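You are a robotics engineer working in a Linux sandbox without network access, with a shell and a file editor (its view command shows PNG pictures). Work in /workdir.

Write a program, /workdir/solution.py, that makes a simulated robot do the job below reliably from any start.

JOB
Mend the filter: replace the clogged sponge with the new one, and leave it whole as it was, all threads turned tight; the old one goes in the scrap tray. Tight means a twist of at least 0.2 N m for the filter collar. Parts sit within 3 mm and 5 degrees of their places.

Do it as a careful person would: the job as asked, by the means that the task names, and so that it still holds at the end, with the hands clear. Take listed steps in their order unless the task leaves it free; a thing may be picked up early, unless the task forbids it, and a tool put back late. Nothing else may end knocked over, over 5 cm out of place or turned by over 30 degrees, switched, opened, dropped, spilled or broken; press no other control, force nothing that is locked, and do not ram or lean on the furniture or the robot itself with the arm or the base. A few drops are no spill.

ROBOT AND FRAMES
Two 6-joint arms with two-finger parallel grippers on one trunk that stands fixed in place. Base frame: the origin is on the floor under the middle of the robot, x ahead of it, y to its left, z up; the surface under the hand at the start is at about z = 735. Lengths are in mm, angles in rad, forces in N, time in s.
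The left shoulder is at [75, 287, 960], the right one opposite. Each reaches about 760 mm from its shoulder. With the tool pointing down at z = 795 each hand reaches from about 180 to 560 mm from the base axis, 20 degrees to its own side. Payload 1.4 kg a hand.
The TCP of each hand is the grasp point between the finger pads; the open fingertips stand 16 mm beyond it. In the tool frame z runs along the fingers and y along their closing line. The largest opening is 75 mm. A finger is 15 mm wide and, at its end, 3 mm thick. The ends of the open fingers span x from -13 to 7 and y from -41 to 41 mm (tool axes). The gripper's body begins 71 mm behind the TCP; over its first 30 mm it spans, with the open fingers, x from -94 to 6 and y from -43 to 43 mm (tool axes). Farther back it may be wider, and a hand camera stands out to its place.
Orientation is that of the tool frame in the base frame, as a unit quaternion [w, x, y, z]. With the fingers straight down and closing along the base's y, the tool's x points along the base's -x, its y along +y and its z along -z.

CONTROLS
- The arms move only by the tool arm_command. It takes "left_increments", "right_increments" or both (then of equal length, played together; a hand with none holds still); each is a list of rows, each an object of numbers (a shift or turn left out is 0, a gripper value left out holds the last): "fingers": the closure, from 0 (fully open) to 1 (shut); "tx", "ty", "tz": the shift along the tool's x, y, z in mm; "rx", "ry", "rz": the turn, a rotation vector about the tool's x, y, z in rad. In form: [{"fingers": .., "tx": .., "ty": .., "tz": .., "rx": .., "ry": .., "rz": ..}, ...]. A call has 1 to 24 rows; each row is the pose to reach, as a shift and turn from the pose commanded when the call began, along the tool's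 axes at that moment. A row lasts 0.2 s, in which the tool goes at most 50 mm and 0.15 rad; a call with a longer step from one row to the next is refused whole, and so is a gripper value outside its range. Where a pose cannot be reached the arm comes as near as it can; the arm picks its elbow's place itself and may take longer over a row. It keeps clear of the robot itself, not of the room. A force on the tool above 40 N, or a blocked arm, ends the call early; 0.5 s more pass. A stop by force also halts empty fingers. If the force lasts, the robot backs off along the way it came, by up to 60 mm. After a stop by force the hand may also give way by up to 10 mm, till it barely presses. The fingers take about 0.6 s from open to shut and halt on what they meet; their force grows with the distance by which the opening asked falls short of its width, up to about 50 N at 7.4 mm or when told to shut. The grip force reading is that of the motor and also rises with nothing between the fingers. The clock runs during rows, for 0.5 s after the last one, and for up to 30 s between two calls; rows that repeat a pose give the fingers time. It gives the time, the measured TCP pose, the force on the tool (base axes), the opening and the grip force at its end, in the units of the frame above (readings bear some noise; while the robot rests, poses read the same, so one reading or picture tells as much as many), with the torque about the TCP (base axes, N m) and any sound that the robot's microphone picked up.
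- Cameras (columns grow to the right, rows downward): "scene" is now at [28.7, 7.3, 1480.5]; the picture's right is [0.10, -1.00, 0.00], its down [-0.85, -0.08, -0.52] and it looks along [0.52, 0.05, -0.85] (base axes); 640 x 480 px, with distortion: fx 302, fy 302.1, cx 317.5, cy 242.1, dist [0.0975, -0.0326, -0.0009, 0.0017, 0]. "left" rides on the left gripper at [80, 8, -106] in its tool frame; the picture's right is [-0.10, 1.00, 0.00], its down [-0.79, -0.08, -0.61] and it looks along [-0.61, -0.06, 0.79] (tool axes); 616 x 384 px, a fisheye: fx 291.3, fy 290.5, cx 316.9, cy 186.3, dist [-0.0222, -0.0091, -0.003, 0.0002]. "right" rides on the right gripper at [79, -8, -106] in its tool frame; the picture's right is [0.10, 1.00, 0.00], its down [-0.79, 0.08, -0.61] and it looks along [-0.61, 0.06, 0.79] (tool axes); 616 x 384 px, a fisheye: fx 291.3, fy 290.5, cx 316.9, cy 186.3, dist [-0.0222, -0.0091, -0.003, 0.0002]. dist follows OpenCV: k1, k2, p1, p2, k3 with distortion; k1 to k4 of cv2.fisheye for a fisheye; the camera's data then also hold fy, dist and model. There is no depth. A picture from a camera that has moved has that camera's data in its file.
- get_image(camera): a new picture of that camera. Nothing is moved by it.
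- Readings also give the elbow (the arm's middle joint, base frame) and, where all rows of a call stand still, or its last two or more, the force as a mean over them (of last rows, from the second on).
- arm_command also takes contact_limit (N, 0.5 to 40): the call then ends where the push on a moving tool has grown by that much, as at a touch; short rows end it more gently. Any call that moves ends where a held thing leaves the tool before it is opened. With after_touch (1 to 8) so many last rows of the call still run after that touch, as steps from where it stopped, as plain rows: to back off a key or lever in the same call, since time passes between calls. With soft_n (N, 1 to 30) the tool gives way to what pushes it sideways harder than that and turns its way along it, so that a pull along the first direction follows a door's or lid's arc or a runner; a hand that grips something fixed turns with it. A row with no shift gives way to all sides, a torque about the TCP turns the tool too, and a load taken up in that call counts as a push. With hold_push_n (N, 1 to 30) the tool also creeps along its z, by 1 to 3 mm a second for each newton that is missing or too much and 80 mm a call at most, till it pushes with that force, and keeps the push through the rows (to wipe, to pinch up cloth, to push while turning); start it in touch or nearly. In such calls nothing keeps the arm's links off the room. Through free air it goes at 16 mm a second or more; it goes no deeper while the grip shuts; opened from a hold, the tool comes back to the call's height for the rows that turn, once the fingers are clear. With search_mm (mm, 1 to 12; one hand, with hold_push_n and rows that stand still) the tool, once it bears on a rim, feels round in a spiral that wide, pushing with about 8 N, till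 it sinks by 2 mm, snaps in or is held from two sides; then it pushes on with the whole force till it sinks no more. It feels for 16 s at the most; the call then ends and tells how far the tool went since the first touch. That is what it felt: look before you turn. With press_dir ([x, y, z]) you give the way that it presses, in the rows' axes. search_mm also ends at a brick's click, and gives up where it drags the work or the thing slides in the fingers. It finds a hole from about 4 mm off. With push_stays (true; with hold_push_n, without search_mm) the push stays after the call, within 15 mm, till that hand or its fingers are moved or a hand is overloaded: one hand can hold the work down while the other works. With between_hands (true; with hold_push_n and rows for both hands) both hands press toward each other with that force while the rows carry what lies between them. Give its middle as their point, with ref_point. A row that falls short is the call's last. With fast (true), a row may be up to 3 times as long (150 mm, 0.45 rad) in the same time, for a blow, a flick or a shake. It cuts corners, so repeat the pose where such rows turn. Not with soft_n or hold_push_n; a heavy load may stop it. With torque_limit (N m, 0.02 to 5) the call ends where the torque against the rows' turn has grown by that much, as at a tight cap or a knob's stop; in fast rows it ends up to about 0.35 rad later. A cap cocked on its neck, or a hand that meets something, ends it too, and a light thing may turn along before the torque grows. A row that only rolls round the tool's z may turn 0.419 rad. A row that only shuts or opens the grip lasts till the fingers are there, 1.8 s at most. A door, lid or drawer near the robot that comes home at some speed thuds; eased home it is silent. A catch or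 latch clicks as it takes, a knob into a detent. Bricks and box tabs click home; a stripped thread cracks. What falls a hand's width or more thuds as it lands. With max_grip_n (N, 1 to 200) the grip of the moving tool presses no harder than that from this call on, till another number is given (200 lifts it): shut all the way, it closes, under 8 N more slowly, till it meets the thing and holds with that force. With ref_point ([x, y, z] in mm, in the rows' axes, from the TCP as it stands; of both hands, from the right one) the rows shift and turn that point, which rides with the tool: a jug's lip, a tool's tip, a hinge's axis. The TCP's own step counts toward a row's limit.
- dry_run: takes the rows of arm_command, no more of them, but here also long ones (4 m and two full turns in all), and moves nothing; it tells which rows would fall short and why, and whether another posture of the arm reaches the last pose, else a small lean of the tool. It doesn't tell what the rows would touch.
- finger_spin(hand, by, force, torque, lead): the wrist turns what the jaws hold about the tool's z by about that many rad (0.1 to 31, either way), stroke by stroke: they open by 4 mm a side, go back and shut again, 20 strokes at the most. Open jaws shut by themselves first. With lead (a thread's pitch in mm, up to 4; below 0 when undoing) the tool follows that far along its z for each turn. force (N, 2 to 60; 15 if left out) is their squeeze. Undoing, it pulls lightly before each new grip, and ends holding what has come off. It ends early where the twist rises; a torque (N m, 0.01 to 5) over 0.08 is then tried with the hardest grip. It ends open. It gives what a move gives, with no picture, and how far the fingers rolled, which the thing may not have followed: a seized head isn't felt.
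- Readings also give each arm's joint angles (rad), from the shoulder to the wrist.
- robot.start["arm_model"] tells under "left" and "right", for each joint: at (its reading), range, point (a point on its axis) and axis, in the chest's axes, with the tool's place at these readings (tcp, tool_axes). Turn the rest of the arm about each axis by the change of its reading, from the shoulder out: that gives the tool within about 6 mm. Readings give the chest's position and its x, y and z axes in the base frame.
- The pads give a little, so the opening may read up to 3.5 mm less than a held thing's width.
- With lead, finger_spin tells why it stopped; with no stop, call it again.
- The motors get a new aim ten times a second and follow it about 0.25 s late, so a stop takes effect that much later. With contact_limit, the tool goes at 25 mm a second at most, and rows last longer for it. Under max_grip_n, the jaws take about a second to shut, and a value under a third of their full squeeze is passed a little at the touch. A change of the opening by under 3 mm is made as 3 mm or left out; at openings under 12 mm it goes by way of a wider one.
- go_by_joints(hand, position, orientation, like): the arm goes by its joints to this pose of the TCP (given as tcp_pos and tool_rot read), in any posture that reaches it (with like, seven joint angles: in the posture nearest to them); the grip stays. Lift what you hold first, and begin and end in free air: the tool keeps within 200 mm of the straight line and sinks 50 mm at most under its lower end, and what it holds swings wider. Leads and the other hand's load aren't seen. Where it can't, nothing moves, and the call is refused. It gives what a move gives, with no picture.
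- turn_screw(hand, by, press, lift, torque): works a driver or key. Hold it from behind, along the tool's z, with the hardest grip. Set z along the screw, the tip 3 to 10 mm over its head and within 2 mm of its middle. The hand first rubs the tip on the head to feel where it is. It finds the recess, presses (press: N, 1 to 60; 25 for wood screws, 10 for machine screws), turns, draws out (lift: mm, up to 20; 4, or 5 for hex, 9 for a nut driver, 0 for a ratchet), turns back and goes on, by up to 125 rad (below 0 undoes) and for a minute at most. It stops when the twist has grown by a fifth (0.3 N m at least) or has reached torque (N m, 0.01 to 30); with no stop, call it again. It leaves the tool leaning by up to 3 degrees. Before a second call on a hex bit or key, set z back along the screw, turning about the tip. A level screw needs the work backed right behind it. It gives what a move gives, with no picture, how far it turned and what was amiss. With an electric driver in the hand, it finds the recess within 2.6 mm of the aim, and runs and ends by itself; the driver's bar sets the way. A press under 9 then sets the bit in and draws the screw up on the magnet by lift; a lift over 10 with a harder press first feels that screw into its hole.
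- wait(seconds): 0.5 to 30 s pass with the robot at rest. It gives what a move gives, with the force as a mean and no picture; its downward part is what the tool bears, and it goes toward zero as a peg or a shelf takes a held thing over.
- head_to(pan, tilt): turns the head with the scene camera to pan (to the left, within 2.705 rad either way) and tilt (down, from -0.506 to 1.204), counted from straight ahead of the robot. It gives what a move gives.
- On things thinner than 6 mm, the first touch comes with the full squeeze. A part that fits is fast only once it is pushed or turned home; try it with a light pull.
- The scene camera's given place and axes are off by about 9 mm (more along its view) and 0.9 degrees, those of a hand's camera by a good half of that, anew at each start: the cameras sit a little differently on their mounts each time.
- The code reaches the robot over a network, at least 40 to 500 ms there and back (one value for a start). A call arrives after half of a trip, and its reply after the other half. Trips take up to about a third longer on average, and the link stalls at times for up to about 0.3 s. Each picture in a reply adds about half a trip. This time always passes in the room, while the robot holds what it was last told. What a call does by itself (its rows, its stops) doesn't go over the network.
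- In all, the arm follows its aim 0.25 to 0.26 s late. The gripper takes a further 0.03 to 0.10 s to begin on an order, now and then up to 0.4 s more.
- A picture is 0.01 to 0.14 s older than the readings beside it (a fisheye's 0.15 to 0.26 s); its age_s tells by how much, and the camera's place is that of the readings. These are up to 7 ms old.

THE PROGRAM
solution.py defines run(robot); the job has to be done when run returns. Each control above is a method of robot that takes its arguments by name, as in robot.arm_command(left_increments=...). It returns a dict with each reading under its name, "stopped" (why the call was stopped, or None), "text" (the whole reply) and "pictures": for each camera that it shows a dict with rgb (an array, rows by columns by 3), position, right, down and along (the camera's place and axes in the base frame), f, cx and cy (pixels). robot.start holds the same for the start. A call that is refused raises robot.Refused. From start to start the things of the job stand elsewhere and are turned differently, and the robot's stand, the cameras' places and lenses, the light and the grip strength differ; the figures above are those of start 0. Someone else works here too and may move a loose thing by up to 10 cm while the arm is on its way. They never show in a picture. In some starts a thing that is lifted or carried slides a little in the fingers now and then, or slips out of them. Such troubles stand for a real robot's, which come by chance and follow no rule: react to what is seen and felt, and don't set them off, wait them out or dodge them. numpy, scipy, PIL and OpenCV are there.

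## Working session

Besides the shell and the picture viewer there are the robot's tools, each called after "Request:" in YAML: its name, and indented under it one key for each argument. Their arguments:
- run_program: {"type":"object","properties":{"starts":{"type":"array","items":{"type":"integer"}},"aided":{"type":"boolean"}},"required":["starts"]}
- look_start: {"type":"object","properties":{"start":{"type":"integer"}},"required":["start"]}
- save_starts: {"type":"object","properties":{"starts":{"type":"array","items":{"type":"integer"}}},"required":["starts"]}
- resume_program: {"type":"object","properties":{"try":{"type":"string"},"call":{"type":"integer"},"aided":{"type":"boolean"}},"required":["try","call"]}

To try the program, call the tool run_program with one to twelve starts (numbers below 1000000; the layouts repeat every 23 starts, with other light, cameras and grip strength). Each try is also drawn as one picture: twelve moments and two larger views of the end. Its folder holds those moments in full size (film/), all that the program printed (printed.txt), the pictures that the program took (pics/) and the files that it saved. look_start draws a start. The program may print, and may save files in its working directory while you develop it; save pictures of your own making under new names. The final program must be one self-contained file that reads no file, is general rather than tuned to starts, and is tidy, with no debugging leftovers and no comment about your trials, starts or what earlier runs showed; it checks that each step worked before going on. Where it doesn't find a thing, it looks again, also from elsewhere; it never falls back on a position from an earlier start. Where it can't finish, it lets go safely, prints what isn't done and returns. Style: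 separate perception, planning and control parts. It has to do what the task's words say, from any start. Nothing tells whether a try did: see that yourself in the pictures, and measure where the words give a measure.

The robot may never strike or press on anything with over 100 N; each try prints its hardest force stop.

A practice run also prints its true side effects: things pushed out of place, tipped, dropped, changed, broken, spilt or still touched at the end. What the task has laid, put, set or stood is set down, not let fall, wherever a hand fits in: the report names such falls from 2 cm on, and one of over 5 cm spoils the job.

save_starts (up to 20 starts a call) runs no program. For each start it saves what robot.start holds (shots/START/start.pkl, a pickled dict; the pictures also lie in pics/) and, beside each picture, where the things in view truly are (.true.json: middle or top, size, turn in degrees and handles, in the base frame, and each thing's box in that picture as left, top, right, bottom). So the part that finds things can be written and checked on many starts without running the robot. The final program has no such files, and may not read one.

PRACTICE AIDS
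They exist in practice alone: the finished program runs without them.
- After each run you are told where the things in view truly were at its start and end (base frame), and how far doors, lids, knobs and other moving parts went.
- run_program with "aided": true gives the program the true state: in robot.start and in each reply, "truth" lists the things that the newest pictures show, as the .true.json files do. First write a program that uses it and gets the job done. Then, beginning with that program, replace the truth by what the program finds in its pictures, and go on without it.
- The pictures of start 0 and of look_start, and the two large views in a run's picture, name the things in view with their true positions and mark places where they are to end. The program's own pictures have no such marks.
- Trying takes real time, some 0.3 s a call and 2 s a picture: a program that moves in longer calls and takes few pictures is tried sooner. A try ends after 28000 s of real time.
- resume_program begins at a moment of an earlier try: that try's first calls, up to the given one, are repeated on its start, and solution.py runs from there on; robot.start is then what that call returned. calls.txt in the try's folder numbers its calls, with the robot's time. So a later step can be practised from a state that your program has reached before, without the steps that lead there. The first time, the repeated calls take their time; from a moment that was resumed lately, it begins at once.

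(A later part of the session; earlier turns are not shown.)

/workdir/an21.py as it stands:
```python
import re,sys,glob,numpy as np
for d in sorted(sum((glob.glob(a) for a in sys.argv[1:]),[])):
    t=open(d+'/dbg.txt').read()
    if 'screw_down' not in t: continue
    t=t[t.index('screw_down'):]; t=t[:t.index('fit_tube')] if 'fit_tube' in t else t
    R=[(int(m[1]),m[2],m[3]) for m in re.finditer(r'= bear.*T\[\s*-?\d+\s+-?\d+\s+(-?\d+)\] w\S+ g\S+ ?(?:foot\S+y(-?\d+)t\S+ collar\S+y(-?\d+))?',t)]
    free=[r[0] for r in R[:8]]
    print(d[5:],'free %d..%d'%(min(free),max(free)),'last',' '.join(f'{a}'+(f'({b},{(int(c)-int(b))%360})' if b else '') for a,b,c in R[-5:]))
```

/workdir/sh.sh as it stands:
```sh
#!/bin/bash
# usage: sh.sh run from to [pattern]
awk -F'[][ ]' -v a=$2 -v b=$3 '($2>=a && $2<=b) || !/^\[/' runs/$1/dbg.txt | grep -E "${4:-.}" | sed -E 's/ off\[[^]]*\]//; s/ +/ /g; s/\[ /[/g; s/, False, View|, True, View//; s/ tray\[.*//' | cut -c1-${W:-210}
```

Request:
run_program:
  starts: [140,142,145,146,147,148,150,152,153,154,155,160]
  aided: false

```text
start 140: the program ran to its end; ended at 762 s after 323 calls; force stops 0; side effects: none; picture: runs/028_start140/film.png
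truly, at the start (base frame, mm): filter foot middle [335.0, -82.0, 805.0], turned -124.0 degrees; new sponge middle [443.0, -258.0, 769.0], turned 96.0 degrees; filter collar middle [335.0, -82.0, 842.0], turned -124.0 degrees; lift tube middle [335.0, -82.0, 895.0], turned -124.0 degrees; clogged sponge middle [335.0, -82.0, 809.0], turned -124.0 degrees; airlift scrap top [470.0, 136.0, 748.0], turned -92.0 degrees; scrap tray middle [470.0, 136.0, 755.0], turned -92.0 degrees; filter work board middle [514.0, -45.0, 739.0], turned -92.0 degrees; filter leaflet middle [673.0, -51.0, 877.0], turned -92.0 degrees
truly, at the end (base frame, mm): filter foot middle [334.0, -84.0, 805.0], turned 172.0 degrees; new sponge middle [335.0, -84.0, 809.0], turned 47.0 degrees; filter collar middle [334.0, -84.0, 842.0], turned 94.0 degrees; lift tube middle [334.0, -84.0, 895.0], turned -151.0 degrees; clogged sponge middle [475.0, 144.0, 773.0], turned -86.0 degrees; airlift scrap top [471.0, 136.0, 748.0], turned -92.0 degrees

start 142: the program ran to its end; ended at 840 s after 387 calls; force stops 0; side effects: none; picture: runs/028_start142/film.png
truly, at the start (base frame, mm): filter foot middle [437.0, -121.0, 805.0], turned -87.0 degrees; new sponge middle [378.0, -276.0, 769.0], turned 40.0 degrees; filter collar middle [437.0, -121.0, 842.0], turned -87.0 degrees; lift tube middle [437.0, -121.0, 895.0], turned -87.0 degrees; clogged sponge middle [437.0, -121.0, 809.0], turned -87.0 degrees; airlift scrap top [443.0, 80.0, 748.0], turned -86.0 degrees; filter work board middle [504.0, -97.0, 739.0], turned -86.0 degrees; scrap tray middle [443.0, 80.0, 755.0], turned -86.0 degrees; filter leaflet middle [662.0, -87.0, 877.0], turned -86.0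 degrees
truly, at the end (base frame, mm): filter foot middle [449.0, -124.0, 805.0], turned -164.0 degrees; new sponge middle [449.0, -125.0, 809.0], turned -20.0 degrees; filter collar middle [449.0, -124.0, 842.0], turned 114.0 degrees; lift tube middle [449.0, -124.0, 895.0], turned -113.0 degrees; clogged sponge middle [450.0, 76.0, 773.0], turned -60.0 degrees; airlift scrap top [443.0, 80.0, 748.0], turned -86.0 degrees

start 145: the program ran to its end; ended at 749 s after 317 calls; force stops 0; side effects: none; picture: runs/028_start145/film.png
truly, at the start (base frame, mm): filter foot middle [375.0, 20.0, 805.0], turned -54.0 degrees; new sponge middle [450.0, -153.0, 769.0], turned 165.0 degrees; filter collar middle [375.0, 20.0, 842.0], turned -54.0 degrees; lift tube middle [375.0, 20.0, 895.0], turned -54.0 degrees; clogged sponge middle [375.0, 20.0, 809.0], turned -54.0 degrees; airlift scrap top [457.0, 215.0, 748.0], turned -90.0 degrees; scrap tray middle [457.0, 215.0, 755.0], turned -90.0 degrees; filter work board middle [508.0, 35.0, 739.0], turned -90.0 degrees; filter leaflet middle [667.0, 36.0, 877.0], turned -90.0 degrees
truly, at the end (base frame, mm): filter foot middle [382.0, 9.0, 805.0], turned 179.0 degrees; new sponge middle [382.0, 10.0, 809.0], turned 60.0 degrees; filter collar middle [382.0, 9.0, 842.0], turned -139.0 degrees; lift tube middle [382.0, 9.0, 895.0], turned -27.0 degrees; clogged sponge middle [454.0, 213.0, 773.0], turned -16.0 degrees; airlift scrap top [457.0, 215.0, 748.0], turned -90.0 degrees; scrap tray middle [457.0, 215.0, 755.0], turned -90.0 degrees

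start 146: the program ran to its end; ended at 739 s after 336 calls; force stops 0; side effects: none; picture: runs/028_start146/film.png
truly, at the start (base frame, mm): filter foot middle [418.0, 88.0, 805.0], turned -101.0 degrees; new sponge middle [300.0, 64.0, 769.0], turned 32.0 degrees; filter collar middle [418.0, 88.0, 842.0], turned -101.0 degrees; lift tube middle [418.0, 88.0, 895.0], turned -101.0 degrees; clogged sponge middle [418.0, 88.0, 809.0], turned -101.0 degrees; airlift scrap top [397.0, 299.0, 748.0], turned -88.0 degrees; scrap tray middle [397.0, 299.0, 755.0], turned -88.0 degrees; filter work board middle [455.0, 121.0, 739.0], turned -88.0 degrees; filter leaflet middle [613.0, 128.0, 877.0], turned -88.0 degrees
truly, at the end (base frame, mm): filter foot middle [419.0, 84.0, 805.0], turned -179.0 degrees; new sponge middle [419.0, 83.0, 809.0], turned -13.0 degrees; filter collar middle [419.0, 84.0, 842.0], turned 118.0 degrees; lift tube middle [419.0, 84.0, 895.0], turned -125.0 degrees; clogged sponge middle [393.0, 292.0, 773.0], turned -68.0 degrees; airlift scrap top [397.0, 299.0, 748.0], turned -88.0 degrees; scrap tray middle [397.0, 299.0, 755.0], turned -88.0 degrees

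start 147: the program ran to its end; ended at 719 s after 341 calls; force stops 0; side effects: none; picture: runs/028_start147/film.png
truly, at the start (base frame, mm): filter foot middle [421.0, 16.0, 805.0], turned -89.0 degrees; new sponge middle [462.0, -159.0, 769.0], turned -37.0 degrees; filter collar middle [421.0, 16.0, 842.0], turned -89.0 degrees; lift tube middle [421.0, 16.0, 895.0], turned -89.0 degrees; clogged sponge middle [421.0, 16.0, 809.0], turned -89.0 degrees; airlift scrap top [409.0, 152.0, 748.0], turned -89.0 degrees; scrap tray middle [409.0, 152.0, 755.0], turned -89.0 degrees; filter work board middle [462.0, -28.0, 739.0], turned -89.0 degrees; filter leaflet middle [621.0, -25.0, 877.0], turned -89.0 degrees
truly, at the end (base frame, mm): filter foot middle [425.0, 1.0, 805.0], turned -167.0 degrees; new sponge middle [426.0, 2.0, 809.0], turned -104.0 degrees; filter collar middle [425.0, 1.0, 842.0], turned 141.0 degrees; lift tube middle [425.0, 1.0, 895.0], turned -143.0 degrees; clogged sponge middle [408.0, 151.0, 773.0], turned -68.0 degrees; airlift scrap top [409.0, 152.0, 748.0], turned -89.0 degrees; scrap tray middle [409.0, 152.0, 755.0], turned -89.0 degrees

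start 148: the program ran to its end; ended at 746 s after 347 calls; force stops 0; side effects: none; picture: runs/028_start148/film.png
truly, at the start (base frame, mm): filter foot middle [393.0, -117.0, 805.0], turned -78.0 degrees; new sponge middle [567.0, -303.0, 769.0], turned -76.0 degrees; filter collar middle [393.0, -117.0, 842.0], turned -78.0 degrees; lift tube middle [393.0, -117.0, 895.0], turned -78.0 degrees; clogged sponge middle [393.0, -117.0, 809.0], turned -78.0 degrees; airlift scrap top [497.0, 79.0, 748.0], turned -89.0 degrees; scrap tray middle [497.0, 79.0, 755.0], turned -89.0 degrees; filter work board middle [550.0, -100.0, 739.0], turned -89.0 degrees
truly, at the end (base frame, mm): filter foot middle [393.0, -109.0, 805.0], turned -153.0 degrees; new sponge middle [393.0, -109.0, 809.0], turned -58.0 degrees; filter collar middle [393.0, -109.0, 842.0], turned 145.0 degrees; lift tube middle [393.0, -109.0, 895.0], turned -85.0 degrees; clogged sponge middle [502.0, 79.0, 773.0], turned -63.0 degrees; airlift scrap top [497.0, 79.0, 748.0], turned -89.0 degrees

start 150: the program ran to its end; ended at 801 s after 344 calls; force stops 0; side effects: none; picture: runs/028_start150/film.png
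truly, at the start (base frame, mm): filter foot middle [382.0, -12.0, 805.0], turned -135.0 degrees; new sponge middle [538.0, -122.0, 769.0], turned 40.0 degrees; filter collar middle [382.0, -12.0, 842.0], turned -135.0 degrees; lift tube middle [382.0, -12.0, 895.0], turned -135.0 degrees; clogged sponge middle [382.0, -12.0, 809.0], turned -135.0 degrees; airlift scrap top [500.0, 149.0, 748.0], turned -90.0 degrees; scrap tray middle [500.0, 149.0, 755.0], turned -90.0 degrees; filter work board middle [550.0, -31.0, 739.0], turned -90.0 degrees
truly, at the end (base frame, mm): filter foot middle [384.0, -15.0, 805.0], turned 159.0 degrees; new sponge middle [384.0, -15.0, 809.0], turned 22.0 degrees; filter collar middle [384.0, -15.0, 842.0], turned 92.0 degrees; lift tube middle [384.0, -15.0, 895.0], turned -157.0 degrees; clogged sponge middle [503.0, 151.0, 773.0], turned -97.0 degrees; airlift scrap top [501.0, 149.0, 748.0], turned -90.0 degrees

start 152: the program ran to its end; ended at 740 s after 336 calls; force stops 0; side effects: none; picture: runs/028_start152/film.png
truly, at the start (base frame, mm): filter foot middle [432.0, -100.0, 805.0], turned -109.0 degrees; new sponge middle [380.0, -304.0, 769.0], turned -156.0 degrees; filter collar middle [432.0, -100.0, 842.0], turned -109.0 degrees; lift tube middle [432.0, -100.0, 895.0], turned -109.0 degrees; clogged sponge middle [432.0, -100.0, 809.0], turned -109.0 degrees; airlift scrap top [417.0, 67.0, 748.0], turned -89.0 degrees; filter work board middle [469.0, -112.0, 739.0], turned -89.0 degrees; scrap tray middle [417.0, 67.0, 755.0], turned -89.0 degrees; filter leaflet middle [627.0, -111.0, 877.0], turned -89.0 degrees
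truly, at the end (base frame, mm): filter foot middle [453.0, -85.0, 805.0], turned 129.0 degrees; new sponge middle [453.0, -86.0, 809.0], turned 94.0 degrees; filter collar middle [453.0, -85.0, 842.0], turned 178.0 degrees; lift tube middle [453.0, -85.0, 895.0], turned -126.0 degrees; clogged sponge middle [417.0, 62.0, 773.0], turned -88.0 degrees; airlift scrap top [417.0, 67.0, 748.0], turned -89.0 degrees

start 153: the program ran to its end; ended at 705 s after 352 calls; force stops 0; side effects: none; picture: runs/028_start153/film.png
truly, at the start (base frame, mm): filter foot middle [352.0, 97.0, 805.0], turned -128.0 degrees; new sponge middle [417.0, -84.0, 769.0], turned -15.0 degrees; filter collar middle [352.0, 97.0, 842.0], turned -128.0 degrees; lift tube middle [352.0, 97.0, 895.0], turned -128.0 degrees; clogged sponge middle [352.0, 97.0, 809.0], turned -128.0 degrees; airlift scrap top [467.0, 254.0, 748.0], turned -90.0 degrees; scrap tray middle [467.0, 254.0, 755.0], turned -90.0 degrees; filter work board middle [518.0, 74.0, 739.0], turned -90.0 degrees; filter leaflet middle [677.0, 75.0, 877.0], turned -90.0 degrees
truly, at the end (base frame, mm): filter foot middle [348.0, 106.0, 805.0], turned 90.0 degrees; new sponge middle [348.0, 105.0, 809.0], turned -148.0 degrees; filter collar middle [348.0, 106.0, 842.0], turned 24.0 degrees; lift tube middle [348.0, 106.0, 895.0], turned -104.0 degrees; clogged sponge middle [472.0, 252.0, 773.0], turned -80.0 degrees; airlift scrap top [467.0, 254.0, 748.0], turned -90.0 degrees; scrap tray middle [467.0, 254.0, 755.0], turned -90.0 degrees

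start 154: the program ran to its end; ended at 740 s after 364 calls; force stops 0; side effects: none; picture: runs/028_start154/film.png
truly, at the start (base frame, mm): filter foot middle [401.0, -38.0, 805.0], turned -107.0 degrees; new sponge middle [384.0, -220.0, 769.0], turned -109.0 degrees; filter collar middle [401.0, -38.0, 842.0], turned -107.0 degrees; lift tube middle [401.0, -38.0, 895.0], turned -107.0 degrees; clogged sponge middle [401.0, -38.0, 809.0], turned -107.0 degrees; airlift scrap top [465.0, 153.0, 748.0], turned -93.0 degrees; scrap tray middle [465.0, 153.0, 755.0], turned -93.0 degrees; filter work board middle [507.0, -29.0, 739.0], turned -93.0 degrees
truly, at the end (base frame, mm): filter foot middle [403.0, -33.0, 805.0], turned 174.0 degrees; new sponge middle [403.0, -33.0, 809.0], turned -149.0 degrees; filter collar middle [403.0, -33.0, 842.0], turned 127.0 degrees; lift tube middle [403.0, -33.0, 895.0], turned -121.0 degrees; clogged sponge middle [466.0, 160.0, 773.0], turned -80.0 degrees; airlift scrap top [466.0, 153.0, 748.0], turned -93.0 degrees

start 155: the program ran to its end; ended at 765 s after 321 calls; force stops 0; side effects: none; picture: runs/028_start155/film.png
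truly, at the start (base frame, mm): filter foot middle [332.0, -52.0, 805.0], turned -110.0 degrees; new sponge middle [456.0, -115.0, 769.0], turned 110.0 degrees; filter collar middle [332.0, -52.0, 842.0], turned -110.0 degrees; lift tube middle [332.0, -52.0, 895.0], turned -110.0 degrees; clogged sponge middle [332.0, -52.0, 809.0], turned -110.0 degrees; airlift scrap top [468.0, 96.0, 748.0], turned -90.0 degrees; scrap tray middle [468.0, 96.0, 755.0], turned -90.0 degrees; filter work board middle [517.0, -84.0, 739.0], turned -90.0 degrees; filter leaflet middle [676.0, -85.0, 877.0], turned -90.0 degrees
truly, at the end (base frame, mm): filter foot middle [337.0, -53.0, 805.0], turned 176.0 degrees; new sponge middle [338.0, -52.0, 809.0], turned 49.0 degrees; filter collar middle [337.0, -53.0, 842.0], turned 108.0 degrees; lift tube middle [337.0, -53.0, 895.0], turned -114.0 degrees; clogged sponge middle [475.0, 94.0, 773.0], turned -70.0 degrees; airlift scrap top [469.0, 96.0, 748.0], turned -90.0 degrees

start 160: the program ran to its end; ended at 852 s after 356 calls; force stops 0; side effects: none; picture: runs/028_start160/film.png
truly, at the start (base frame, mm): filter foot middle [404.0, -49.0, 805.0], turned -67.0 degrees; new sponge middle [439.0, -266.0, 769.0], turned -24.0 degrees; filter collar middle [404.0, -49.0, 842.0], turned -67.0 degrees; lift tube middle [404.0, -49.0, 895.0], turned -67.0 degrees; clogged sponge middle [404.0, -49.0, 809.0], turned -67.0 degrees; airlift scrap top [497.0, 130.0, 748.0], turned -91.0 degrees; scrap tray middle [497.0, 130.0, 755.0], turned -91.0 degrees; filter work board middle [542.0, -52.0, 739.0], turned -91.0 degrees
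truly, at the end (base frame, mm): filter foot middle [406.0, -48.0, 805.0], turned -143.0 degrees; new sponge middle [407.0, -49.0, 809.0], turned -81.0 degrees; filter collar middle [406.0, -48.0, 842.0], turned 153.0 degrees; lift tube middle [406.0, -48.0, 895.0], turned -121.0 degrees; clogged sponge middle [507.0, 125.0, 773.0], turned -36.0 degrees; airlift scrap top [497.0, 130.0, 748.0], turned -91.0 degrees
```

```bash
cd /workdir; for r in runs/028_*; do echo "== $r printed: $(cat $r/printed.txt | head -3)"; grep -E "TROUBLE|MISSED|thud|crack|stopped|Traceback|route" $r/dbg.txt | grep -v "row 2 .*held thing left" | cut -c1-200; done; ./py an21.py 'runs/028*'
```

```text
== runs/028_start140 printed: 
== runs/028_start142 printed: 
[37 73s]   TROUBLE in pull_tube : the lift tube doesn't come off
[71 151s]   TEXT ['heard: pop', 'stopped in row 7 (left hand): the arm was blocked (hand on something outside); the commanded pose is now the measured one']
[240 522s]   TEXT ['stopped in row 5 (right hand): the held thing left the tool; the commanded pose is now the measured one']
[240 522s]   TROUBLE in thread_on : stopped in row 5 (right hand): the held thing left the tool; the commanded pose is now the measured one
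== runs/028_start145 printed: 
[23 58s]   route left short 2.5 
== runs/028_start146 printed: 
== runs/028_start147 printed: 
== runs/028_start148 printed: 
[35 72s]   route left short 7.0 rest
[215 472s]   TROUBLE in thread_on : the collar catches on the post
== runs/028_start150 printed: 
[40 91s]   route left short 28.3 rest
== runs/028_start152 printed: 
[40 81s]   route left short 18.5 rest
== runs/028_start153 printed: 
[182 371s]   TROUBLE in inspect : a pose was out of reach
[187 379s]   = sight(left, collar, 24.00, False, View) MISSED None -> [297.7 255.2 743. ] sh[-4.5  3.9] 
[187 379s]   TROUBLE in take : the collar was moved
[323 661s]   TROUBLE in thread_on : the lift tube catches on the post
== runs/028_start154 printed: 
[36 72s]   route left short 27.3 rest
[167 351s]   TROUBLE in thread_on : the new sponge slipped out of the fingers
== runs/028_start155 printed: 
== runs/028_start160 printed: 
[36 85s]   route left short 17.3 rest
[154 384s]   = sight(right, new sponge, 24.00, False, View) MISSED None -> [ 443.2 -272.1  743.2] sh[-20.3  -6.9] 
[154 384s]   TROUBLE in take : the new sponge was moved
[294 715s]   TROUBLE in clasp : the fingers missed the collar
028_start140 free 8..11 last 11 7 13 46 47
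028_start142 free 8..14 last 12 11 16 46 49
028_start145 free 7..15 last 16 16 43 50 50
028_start146 free 4..18 last 11 7 9 48 53
028_start147 free 9..14 last 13 11 12 46 48
028_start148 free 9..14 last 11 10 14 44 50
028_start150 free 5..16 last 14 11 10 42 52
028_start152 free 10..16 last 14 13 47 49 50
028_start153 free 6..13 last 9 9 43 47 47
028_start154 free 11..15 last 14 15 12 53 51
028_start155 free 8..13 last 11 11 12 45 49
028_start160 free 5..19 last 7 10 11 41 42
```

```bash
cd /workdir && ls && wc -l src/*.py && diff -r src old/src_run028 && echo same
```

```text
__pycache__
an1.py
an10.py
an11.py
an12.py
an13.py
an14.py
an15.py
an2.py
an20.py
an21.py
an22.py
an23.py
an24.py
an3.py
an4.py
an5.py
an6.py
an7.py
an8.py
an9.py
build.py
cal2.py
cal_held.py
dev.py
devlib.py
e1.py
e2.py
e3.py
ed.py
exp1.py
expbase.py
harness.py
held_data.py
kin.py
lg.py
lint.py
mock.py
mont.py
old
pics
py
runs
sh.sh
shapefit.py
shots
solution.py
src
start0
t_held.py
t_level.py
t_level2.py
t_level3.py
t_loose.py
t_sp.py
t_survey.py
t_tray.py
tmp
v1.py
v2.py
x1.py
x_probe.py
z.py
   153 src/a_geometry.py
   347 src/b_vision.py
    90 src/c_gripper.py
   264 src/d_parts.py
   435 src/e_planning.py
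   285 src/f_arm.py
   360 src/g_handling.py
   462 src/h_job.py
  2396 total
same
```

```bash
cd /workdir && cat src/h_job.py
```

```text
# =============================================================================
# Control: the job
# =============================================================================

ATTEMPTS = 10
HOLD_PUSH = 17.0  # N with which the foot is held down
TURN_PUSH = 18.0  # N with which the collar is pressed, so that the foot doesn't turn along
TIGHT = 0.33  # N m, as read with the wrist's own friction
STROKE_OPENING = 60.0
THREAD_TOP = 99.0  # the collar's height where its thread begins
THREAD_TURN = 3 * 2 * np.pi  # rad from the collar's seat to the top of its thread


class Job(Handler):
    """The steps of the job. Each starts from the state that things are in, so it can be tried again."""

    def __init__(self, link):
        super().__init__(link)
        self.home = None  # where the filter is kept while it is worked on
        self.failed_holds = []

    def run(self):
        steps = (("find the filter", self.find_filter),
                 ("take the lift tube off", self.remove_tube),
                 ("unscrew the collar", self.remove_collar),
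                 ("put the clogged sponge in the scrap tray", self.scrap_old_sponge),
                 ("put the new sponge on", self.fit_new_sponge),
                 ("screw the collar on tight", self.fit_collar),
                 ("push the lift tube home", self.fit_tube))
        for number, (_, step) in enumerate(steps):
            trouble = self.attempt(step)
            if trouble:
                print(f"Gave up because {trouble}. Not done: " + "; ".join(name for name, _ in steps[number:]) + ".")
                break
        self.attempt(self.free_hands)
        self.attempt(self.withdraw)

    def attempt(self, step):
        """Try a step till it works. Returns the last trouble if it never does."""
        trouble = None
        for arm in self.arms:
            arm.refused.clear()
        for _ in range(ATTEMPTS):
            try:
                if trouble:
                    self.recover()
                return step()
            except Trouble as error:
                trouble = error
        return trouble

    def recover(self):
        """Get the hands out of whatever they were doing, the upper one first, and find what has gone missing."""
        scene = self.scene
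        busy = sorted((arm for arm in self.arms if not arm.resting), key=lambda arm: -arm.tool.p[2])
        for arm in busy:
            arm.relax()
        for arm in busy if scene.board else ():
            self.extricate(arm)
            if arm is not busy[-1]:
                self.rest(arm)
        for thing in (scene.filter, *scene.parts) if scene.board else ():
            if thing.pose is None and thing not in scene.filter.levels:
                self.retrieve(thing)

    def extricate(self, arm):
        """Let go of anything that isn't being carried, and raise the hand higher than the filter."""
        part = arm.load
        if part and not self.still_holds(arm):
            self.unload(arm)
            part.pose = None
        if not arm.load and 5 < arm.opening < STROKE_OPENING:
            arm.set_fingers(min(FULL_OPENING, arm.opening + 20))
        lowest = arm.load_pose.p[2] if arm.load else arm.tool.p[2] - TIP_REACH
        rise = min(BOARD_Z + self.scene.filter.height + 15 - lowest, 100.0)
        if rise > 0:
            arm.retreat(UP * rise, 10.0)

    def retrieve(self, thing):
        """Find a thing that has gone missing. A part may be on the post."""
        scene = self.scene
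        if thing is not scene.filter:
            view = self.inspect(self.nearest_arm(scene.filter.middle, scene.filter), scene.filter)
            height = find_level(view, scene, thing, thing.seat - 2, POST_TOP + 2)
            if height is not None:
                return scene.filter.add(thing, height)
        self.search(thing)

    def free_hands(self):
        for arm in self.arms:
            if arm.load:
                self.park(arm)

    def withdraw(self):
        for arm in self.arms if self.scene.board else ():
            self.rest(arm)

    def ready_filter(self):
        """Bring the filter nearer if it stands too far off to be worked on."""
        foot = self.scene.filter
        if self.planner.overreach(foot.pose.p) <= 0:
            return
        self.free_hands()
        self.inspect(self.planner.removal()[0], foot)
        arm, grip, frame, way = self.planner.removal()
        height, width = foot.handle
        self.make_way(arm)
        self.reach_for(arm, foot, frame, grip, width + 30)
        self.clasp(arm, foot, width)
        down = arm.tool
        for offset, pace in ((UP * 16, 5.0), (UP * 16 + way, 7.0), (way - UP * 2, 3.0)):
            arm.move(down.shifted(offset), pace)
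        arm.relax()
        arm.set_fingers(width + 30)
        foot.pose = foot.pose.shifted(level(arm.tool.p - down.p))
        arm.retreat(UP * (foot.height - height + TIP_REACH + 22))
        self.resight(arm, foot, 24.0, touched=True)

    # --- taking the filter apart ---

    def find_filter(self):
        self.fold()
        self.survey()
        if self.scene.filter.pose is None:
            self.search(self.scene.filter)

    def remove_tube(self):
        tube = self.scene.tube
        if tube in self.scene.filter.levels:
            self.pull_tube()
        if self.carrier(tube):
            self.park(self.carrier(tube))

    def pull_tube(self):
        """One hand presses the foot down while the other tugs harder and harder."""
        scene, planner, tube = self.scene, self.planner, self.scene.tube
        nearest = self.nearest_arm(scene.filter.middle, scene.filter)
        self.inspect(nearest, scene.filter)
        self.ready_filter()
        self.inspect(planner.other(nearest), scene.filter)
        holder, hold, frame, grip = planner.tug(self.failed_holds)
        puller = planner.other(holder)
        self.failed_holds.append((holder, hold))
        self.make_way(holder)
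        pressing = self.press_foot(holder, hold)
        frame = self.reach_for(puller, tube, frame.laid_on(scene.pose_of(tube)), grip, 45.0, pinned=True)
        self.clasp(puller, tube)
        gripped = puller.tool
        loose = self.tug(holder, pressing, puller)
        puller.relax()
        if loose:
            self.hold(puller, tube, puller.tool * gripped.inverse() * frame)
        holder.relax()
        holder.retreat(UP * (35 if loose else 12) + 0.6 * level(holder.tool.p - scene.filter.pose.p))
        if not loose:
            puller.move(gripped.shifted(-UP * 2), 3.0)
            raise Trouble("the lift tube doesn't come off")
        self.clear_post(puller)

    def tug(self, holder, pressing, puller):
        """Pull in ever harder pulses, as long as the foot is held down. Returns whether the tube came off."""
        gripping, start = puller.q, puller.tool.p[2]
        self.link.sounds = ""
        with suppress(Stopped):
            for peak in (24, 30, 36, 42, 48):
                pulls = np.minimum([14, 25, 36, 48, 48, 48, 36, 25, 14], peak)
                pushes = np.maximum(0.8 * np.r_[pulls[1:], 14], HOLD_PUSH)
                self.link.play({puller: [gripping + puller.straining(UP * pull, gripping) for pull in pulls],
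                                holder: [pressing + holder.straining(-UP * push, pressing) for push in pushes]})
                if "pop" in self.link.sounds or not self.presses_foot(holder):
                    break
                if puller.tool.p[2] - start > 20:
                    return True
        return "pop" in self.link.sounds

    def presses_foot(self, arm):
        tip = self.scene.filter.pose.local(arm.tool.apply((0, 0, TIP_REACH)))
        return -5 < tip[2] - FOOT[0][2] < 7 and abs(norm(tip[:2]) - HOLD_RADIUS) < 9.5

    def press_foot(self, arm, hold):
        """Press the foot's disc down with the shut fingertips. Returns the joint angles at the touch."""
        foot = self.scene.filter
        away = unit(level(hold.apply((0, 0, TIP_REACH))))

        def over(out, up):
            return hold.shifted(foot.pose.p + away * out + UP * up)

        arm.set_fingers(0.0)
        for widest, up, reach in ((60, 100, 30.0), (20, 50, 20.0)):
            was = foot.pose
            outs = [(self.planner.rate(arm, over(out, up), 0.0)[0] - out / 40, out) for out in range(0, widest + 1, 10)]
            self.travel_to(arm, over(cheapest(outs, "the foot is out of reach"), up))
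            self.resight(arm, foot, reach)
            if foot.pose.gap(was)[0] > 20:
                raise Trouble("the filter was moved")
        arm.settle(over(2, 20), 1.5)
        self.sight(arm, foot)
        arm.settle(over(0, 2), 1.5, 3.0)
        touch = arm.q
        arm.play([touch + arm.straining(-UP * push, touch) for push in HOLD_PUSH * np.array([0.3, 0.6, 0.9, 1, 1])])
        if not self.presses_foot(arm):
            raise Trouble("the fingertips missed the foot")
        return touch

    def collar_frame(self, yaw):
        return Pose.upright(self.scene.pose_of(self.scene.collar).p, yaw)

    def sweep(self, arm, grip, start, end, pace, place=None):
        """Joint angles that swing the hand about the collar's axis, which glides to a place meanwhile."""
        here = (arm.tool * grip.inverse()).p
        shares = np.linspace(0, 1, int(abs(end - start) / pace) + 2)
        way = 0 * here if place is None else place - here
        return arm.trace(Pose.upright(here + share * way, start + share * (end - start)) * grip for share in shares)

    def grip_collar(self, arm, grip, yaw):
        """Grip the collar low on its rim, yet clear of the sponge."""
        collar = self.scene.collar
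        lower = np.clip(self.scene.filter.levels[collar] - collar.seat - 2.5, 0, 2.5)
        for _ in range(3):
            arm.settle(self.collar_frame(yaw).raised(-lower) * grip, 1.8, 4.0)
            self.clasp(arm, collar)
            if arm.opening < 46:
                return
            arm.set_fingers(STROKE_OPENING)
            lower -= 1.5

    def stroke(self, arm, grip, start, end, push, limit=np.inf):
        """Turn the gripped collar, pressing so that the foot keeps its hold on the board.

        With a limit (N m), the twist is read on the way, and the stroke ends once it has twice been over it.
        Returns whether that happened.
        """
        here = (arm.tool * grip.inverse()).p
        back = level(self.home - here)
        path = self.sweep(arm, grip, start, end, 0.11, here + back * min(1.0, 8 / (norm(back) + 1e-9)))
        rows, over = (len(path) if np.isinf(limit) else 8), 0
        for first in range(0, len(path) - 2, rows):
            arm.bear(path[first:first + rows + 1], -UP * push)
            over += arm.torque[2] > limit
            if over == 2:
                break
        arm.relax()
        return over == 2

    def swing_back(self, arm, grip, start, end):
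        """Let the collar go and swing round it for the next stroke. Returns the collar's height."""
        scene = self.scene
        arm.set_fingers(STROKE_OPENING)
        here = (arm.tool * grip.inverse()).p
        scene.filter.pose = Pose(level(here) + UP * scene.filter.pose.p[2])
        arm.move(arm.tool.shifted(UP * 14))
        arm.follow(self.sweep(arm, grip, start, end, 0.125)[1:])
        return self.measure(arm, scene.collar)

    def come_to_collar(self, clockwise):
        """Bring a hand over the collar. Returns the arm, its grip and the yaws at which strokes start and end."""
        scene = self.scene
        self.ready_filter()
        arm = self.planner.strokes(self.arms)[0]
        self.inspect(arm, scene.filter)
        _, grip, low, high = self.planner.strokes([arm])
        start, end = (high, low) if clockwise else (low, high)
        self.travel_to(arm, (self.collar_frame(start) * grip).shifted(UP * 45), STROKE_OPENING)
        self.resight(arm, scene.filter, 24.0)
        arm.move((self.collar_frame(start) * grip).shifted(UP * 14), 12.0)
        self.measure(arm, scene.collar)
        self.home = scene.filter.pose.p
        return arm, grip, start, end

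    def remove_collar(self):
        collar = self.scene.collar
        if collar in self.scene.filter.levels:
            self.unscrew_collar()
        if self.carrier(collar):
            self.park(self.carrier(collar))

    def unscrew_collar(self):
        scene, collar = self.scene, self.scene.collar
        arm, grip, start, end = self.come_to_collar(clockwise=False)
        height, turned = scene.filter.levels[collar], 0.0
        for _ in range(14):
            self.grip_collar(arm, grip, start)
            self.stroke(arm, grip, start, end, TURN_PUSH if height < collar.seat + 1.2 else 6.0)
            turned += end - start
            if turned > 1.07 * THREAD_TURN and height > collar.seat + 6 and not self.lifts_foot(arm, collar, grip):
                self.hold(arm, collar, arm.tool * grip.inverse())
                return self.clear_post(arm)
            height = self.swing_back(arm, grip, end, start)
        raise Trouble("the collar doesn't come loose")

    def lifts_foot(self, arm, part, grip):
        """Lift a gripped part a little, and see whether the foot comes along. If so, set it down again."""
        foot, down = self.scene.filter, arm.tool
        foot.pose = Pose(level((down * grip.inverse()).p) + UP * foot.pose.p[2])
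        arm.move(down.shifted(UP * 13), 4.0)
        rest, held = foot.without(part), Body(part.shape, arm.tool * grip.inverse())
        guesses = [rest.pose, rest.pose.raised(10)]
        body = find_body(self.view(arm), rest.shape, guesses, plane_grid(6, 6, 3.0), [held], 5.0)
        if body and body.pose.p[2] - foot.pose.p[2] < 0.5 * (arm.tool.p[2] - down.p[2]):
            return False
        arm.move(down.shifted(-UP * 2), 3.0)
        return arm.tool.p[2] - down.p[2] < 5

    def scrap_old_sponge(self):
        scene, sponge = self.scene, self.scene.old_sponge
        if not scene.in_tray(sponge):
            if not self.carrier(sponge):
                self.ready_filter()
                self.inspect_tray(self.nearest_arm(scene.tray.pose.p, scene.tray) if scene.tray else None)
            arm, frame = self.fetch(sponge, SPONGE_TILTS)
            self.set_down(arm, frame, 45.0)
            self.resight(arm, sponge, 24.0, touched=True)
        arm = self.nearest_arm(sponge.middle, scene.tray)
        if not self.sight_tray(self.inspect(arm, sponge), 30.0):
            self.inspect_tray(arm)
        if not scene.in_tray(sponge):
            raise Trouble("the clogged sponge isn't in the scrap tray")

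    # --- putting it together ---

    def thread_on(self, arm, frame, rim, goal):
        """Lower the carried part over the post, past the height of a rim that it may catch on, towards a goal.

        From then on the part counts as the filter's. Returns the grip by which the hand still has it.
        """
        foot = self.scene.filter

        def at(height, aside=0.0):
            return frame.laid_on(foot.pose.raised(height)).shifted(aside) * arm.grip

        self.make_way(arm)
        for _ in range(3):
            was = foot.pose
            self.travel_to(arm, at(POST_TOP + 30))
            self.check_load(arm, self.resight(arm, foot, 24.0))
            if foot.pose.gap(was)[0] < 15:
                break
        for _ in range(3):
            arm.settle(at(POST_TOP + (11 if arm.load.soft else 5)), 0.8)
            self.check_load(arm, self.resight(arm, foot, 6.0, touched=True))
            if norm(level(arm.load_pose.p - foot.pose.p)) < 1.0:
                break
        for radius in (0.0, 2.5, 4.0):
            if radius:
                spiral = [radius * np.sin(np.pi * t) ** 0.5 * heading(14 * t) for t in np.linspace(0, 1, 19)]
                arm.follow(arm.trace(at(rim - 7, aside) for aside in spiral))
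            else:
                arm.move(at(max(rim - 10, goal)), 2.5)
            self.check_load(arm)
            if self.load_height(arm) < rim - 3.5:
                break
        else:
            raise Trouble(f"the {arm.load.name} catches on the post")
        if goal < rim - 10:
            arm.move(at(goal), 4.0)
            self.check_load(arm)
        part, grip = arm.load, arm.grip
        foot.add(part, max(self.load_height(arm), part.seat))
        self.unload(arm)
        return grip

    def load_height(self, arm):
        return float(self.scene.filter.pose.local(arm.load_pose.p)[2])

    def measure(self, arm, part):
        """Look at the filter and note a part's height on it. The part is left out of the filter's own fit."""
        scene = self.scene
        scene.filter.remove(part)
        try:
            view = self.resight(arm, scene.filter, 15.0, touched=True)
        finally:
            part.pose = None
        height = find_level(view, scene, part, part.seat - 3, POST_TOP + 4)
        if height is None:
            raise Trouble(f"the {part.name} doesn't show on the post")
        scene.filter.add(part, max(height, part.seat))
        return height

    def fit_new_sponge(self):
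        scene, sponge = self.scene, self.scene.new_sponge
        if scene.filter.levels.get(sponge, np.inf) > sponge.seat + 5:
            self.ready_filter()
            arm, frame = self.fetch(sponge, SPONGE_TILTS)
            self.thread_on(arm, frame, NECK_TOP, sponge.seat - 5)
            arm.relax()
            arm.set_fingers(FULL_OPENING)
            arm.retreat(UP * 75)
            if self.measure(arm, sponge) > sponge.seat + 5:
                raise Trouble("the new sponge doesn't go down the post")
        scene.filter.add(sponge, sponge.seat)

    def fit_collar(self):
        scene, collar = self.scene, self.scene.collar
        if collar in scene.filter.levels:
            arm, grip, start, end = self.come_to_collar(clockwise=True)
        else:
            self.ready_filter()
            arm, frame = self.fetch(collar, COLLAR_TILTS)
            end, start = cheapest(self.planner.sweeps(arm, arm.grip), "no hand can turn the collar")
            grip = self.thread_on(arm, frame, NECK_TOP, THREAD_TOP - 4)
            self.home = scene.filter.pose.p
            self.stroke(arm, grip, start, end, 5.0)
            self.swing_back(arm, grip, end, start)
            grip = grip_at(collar.grip_height, np.arcsin(grip.axis[0]))
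        self.screw_down(arm, grip, start, end)
        arm.retreat(UP * 30)

    def screw_down(self, arm, grip, start, end):
        """Turn the collar down till it is on its seat and resists with more than the twist that is asked."""
        collar, seated = self.scene.collar, 0
        for _ in range(12):
            self.grip_collar(arm, grip, start)
            resists = self.stroke(arm, grip, start, end, TURN_PUSH + 2 * seated, TIGHT)
            height = self.swing_back(arm, grip, end, start)
            if resists and height < collar.seat + 3.5:
                return self.scene.filter.add(collar, collar.seat)
            seated = min(seated + (height < collar.seat + 1.5), 3)
        raise Trouble("the collar doesn't come tight")

    def fit_tube(self):
        scene, tube = self.scene, self.scene.tube
        self.ready_filter()
        self.link.sounds = ""
        if tube in scene.filter.levels:
            options = [(cost, (arm, frame, grip))
                       for arm in self.arms for cost, frame, grip, _ in self.planner.pulls(arm)]
            arm, frame, grip = cheapest(options, "no hand can get at the lift tube")
            self.inspect(arm, scene.filter)
            self.grasp(arm, tube, frame, grip)
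        else:
            arm, frame = self.fetch(tube, TUBE_TILTS)
            grip = self.thread_on(arm, frame, POST_TOP, POST_TOP - 10)
        if not (self.push_home(arm) or self.lifts_foot(arm, tube, grip)):
            self.hold(arm, tube, arm.tool * grip.inverse())
            raise Trouble("the lift tube doesn't hold")
        scene.filter.add(tube, tube.seat)
        arm.relax()
        arm.set_fingers(tube.clear_width)
        arm.retreat(UP * 55)
        if self.measure(arm, tube) > tube.seat + 3.5:
            raise Trouble("the lift tube isn't home")

    def push_home(self, arm):
        """Push the gripped tube down harder and harder. Returns whether it was heard to snap in."""
        tube = self.scene.tube
        seated = arm.tool.shifted(UP * (tube.seat - self.scene.filter.levels[tube]))
        nearly = arm.trace([seated.shifted(UP * 3)])
        try:
            for push in (8, 14, 20, 26, 32, 38, 44):
                arm.bear(nearly * 3, -UP * push)
                if "snap" in self.link.sounds:
                    break
        except Stopped:
            arm.move(seated.shifted(-UP * 3), 4.0)
        arm.relax()
        return "snap" in self.link.sounds


def run(robot):
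    Job(Link(robot)).run()
```

```bash
cd /workdir && ls runs | tail -14; W=200 ./sh.sh 028_start142 28 76
```

```text
027_start134
027_start136
028_start140
028_start142
028_start145
028_start146
028_start147
028_start148
028_start150
028_start152
028_start153
028_start154
028_start155
028_start160
[30 63s] = settle([438.4 -111.6 924.2]/[10.2 0.6], 1.50) err [-0.1 -0.4 -0.8] 0.004
[31 63s] = sight(right, filter, 6.00) ok Body([442.2 -110.5 743.8]/[-0.3 0. ] m0.76 q0.79) -> [441.1 -110.5 743.9] sh[12.2 12.6] 
[32 65s] = clasp(right, lift tube) r [437.9 -111.2 923.8] F[3.7 1. 2.3] T[-6 12 3] w21.3 g50.2
[33 67s] two r [438.2 -111.4 926.6] F[0.9 -0.4 -12.5] T[-2 4 1] w21.3 g50.1 l [446.1 -76.7 772.8] F[-0.4 0. 16.4] T[-7 11 -1] w0.0 g32.8 
[37 73s] TROUBLE in pull_tube : the lift tube doesn't come off
[37 73s] recover()
[43 86s] remove_tube()
[43 86s] pull_tube()
[43 86s] inspect(right, filter)
[46 96s] = sight(right, filter, 135.00) ok Body([442.8 -111.7 742.1]/[0.1 -0.4] m0.74 q0.79) -> [441.1 -110.5 743. ] sh[8.6 13.8] 
[46 96s] inspect(left, filter)
[49 106s] = sight(left, filter, 135.00) ok Body([440.4 -119.3 744.5]/[-0.2 0.3] m0.76 q0.80) -> [441.1 -110.5 744. ] sh[7. 19.] 
[49 106s] = tug(list) (left, [-52.9 -4.1 23.1]/[35.9 2.8], [441.1 -110.5 852. ]/[0. 0.], [-3.5 0. 72. ]/[10.3 0. ])
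[49 106s] press_foot(left, [-52.9 -4.1 23.1]/[35.9 2.8])
[52 114s] = sight(left, filter, 30.00) ok Body([439.5 -109.6 746.2]/[-0. 0.3] m0.69 q0.74) -> [441.1 -110.5 744.8] sh[7.6 17.6] 
[54 116s] = sight(left, filter, 20.00) ok Body([438.9 -112.3 745.1]/[0.1 0.3] m0.72 q0.70) -> [441.1 -110.5 744.7] sh[9. 18.7] 
[57 123s] = settle([386.2 -114.8 787.9]/[35.9 2.8], 1.50) err [-1. 1.4 -3.2] 0.009
[58 123s] = sight(left, filter) ok Body([442.3 -109.1 744.7]/[0.1 0.1] m0.75 q0.70) -> [441.1 -110.5 744.5] sh[7.2 16.7] 
[61 131s] = settle([388.2 -114.6 769.7]/[35.9 2.8], 1.50, 3.00) err [-0.4 -2.3 6.1] 0.009
[62 132s] = press_foot l [384.7 -118. 771.1] F[-1.6 5. 15.9] T[3 -7 0] w0.0 g34.7 
[64 137s] = sight(right, filter, 24.00) ok Body([441. -110.8 743.6]/[0. 0.2] m0.76 q0.80) -> [441.1 -110.5 743.8] sh[9.1 13.7] 
[66 141s] = settle([438.8 -113.2 923.8]/[6.7 7.8], 1.50) err [0.8 -0.6 0.1] 0.007
[67 141s] = sight(right, filter, 6.00) ok Body([441.3 -109.7 743.4]/[0.1 0. ] m0.73 q0.79) -> [440.9 -109.9 743.6] sh[9.1 13.7] 
[68 144s] = clasp(right, lift tube) r [438.4 -113.6 924.3] F[0.5 1.3 1.7] T[-9 4 -2] w21.3 g49.7
[69 146s] two r [438.7 -113.3 927.1] F[1.4 1.4 -13.1] T[1 -15 0] w21.3 g50.2 l [384.7 -118.2 771.2] F[-0.8 -0.5 16.7] T[11 -2 -4] w0.0 g34.1 
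[70 149s] two r [438.3 -113.4 927.4] F[2.6 1.3 -12.3] T[-4 -16 -4] w21.3 g49.7 l [384.9 -118. 771.2] F[-0.6 0.9 16.3] T[17 -8 0] w0.0 g34.3 
[71 151s] TEXT ['heard: pop', 'stopped in row 7 (left hand): the arm was blocked (hand on something outside); the commanded pose is now the measured one']
[75 155s] held lift tube w 21.3 q0.63 [-1.7 0.6 1.2]/[1.8 -0.2] 
[75 155s] park(right)
```

```bash
cd /workdir && W=200 ./sh.sh 028_start142 232 262
```

```text
[232 506s] = sight(right, collar, 6.00) ok Body([273.6 96.6 745.2]/[0.3 0.4] m0.00 q0.82) -> [274. 97.4 744.8] sh[10.8 16.2] 
[234 511s] = settle([272.3 94.3 763.8]/[6.8 12.5], 1.50) err [0.9 0.6 0.4] 0.004
[235 511s] = sight(right, collar, 6.00) ok Body([273.7 97.2 744.5]/[0.5 0.5] m0.00 q0.83) -> [273.9 97.5 744.5] sh[10.8 16.2] 
[237 516s] = clasp(right, collar) r [273.2 95.3 764.3] F[-0.6 -2.8 2.6] T[11 4 6] w44.6 g49.4
[239 519s] held collar w 44.6 q0.82 [0.7 0.6 -0.4]/[-0.3 -0.6] 
[239 519s] thread_on(right, [443.2 -114.9 834.8]/[0. 0.], 106, 95.00)
[240 522s] TEXT ['stopped in row 5 (right hand): the held thing left the tool; the commanded pose is now the measured one']
[240 522s] TROUBLE in thread_on : stopped in row 5 (right hand): the held thing left the tool; the commanded pose is now the measured one
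[240 522s] recover()
[242 524s] retrieve(collar)
[242 524s] inspect(right, filter)
[244 528s] = sight(right, filter, 135.00) ok Body([451.1 -114.9 743.3]/[0.1 -0.6] m0.85 q0.82) -> [443.2 -114.9 743.5] sh[2.2 17.6] 
[244 528s] level collar None m0.00 q0.13 [-1.4 0.1 116.8] 
[244 528s] search(collar)
[246 532s] = spot(View, collar) True Body([354.9 -2.5 740.5]/[0.2 -0.1] m0.79 q0.58) -> [353.3 -2.5 744. ]/[0. 0.]
[246 532s] fit_collar()
[246 532s] = transfer(collar, (0.25, 0.12, 0.36)) (right, [-3.5 0. 19. ]/[14.2 0. ])
[246 532s] inspect(right, collar)
[248 538s] = sight(right, collar, 135.00) ok Body([353.5 8.8 743.2]/[-0.3 0.2] m0.00 q0.82) -> [353.3 -2.5 743.4] sh[2. 5.8] 
[248 538s] = transfer(collar, (0.25, 0.12, 0.36)) (right, [-3.5 0. 19. ]/[14.2 0. ])
[248 538s] take(right, collar, [-3.5 0. 19. ]/[14.2 0. ])
[250 542s] = sight(right, collar, 24.00) ok Body([349.7 -0.2 743.6]/[-0.1 0.4] m0.00 q0.83) -> [353.3 -2.5 743.8] sh[5.9 3.6] 
[254 551s] = settle([352. -5.7 762.8]/[5.2 13.2], 1.50) err [0.1 0.1 0.1] 0.006
[255 551s] = sight(right, collar, 6.00) ok Body([353.3 -3.6 743.2]/[0.1 0.4] m0.00 q0.83) -> [352.9 -4. 743.5] sh[5.9 3.6] 
[257 556s] = clasp(right, collar) r [351.7 -6.1 763.1] F[-2.6 -1. 1.2] T[4 -7 -8] w43.2 g49.0
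[259 559s] held collar w 43.2 q0.79 [3.8 0.4 -0.8]/[-0.3 -0.4] 
[259 559s] thread_on(right, [443.2 -114.9 833.5]/[0. 0.], 106, 95.00)
[261 564s] = sight(right, filter, 24.00) ok Body([441.6 -127. 743.6]/[0.9 -0.7] m0.89 q0.83) -> [443.2 -129.3 743.6] sh[5.9 3.6] 
[261 564s] held collar w 43.2 q0.82 [-0. 0.5 -0. ]/[0.2 -0.4] 
```

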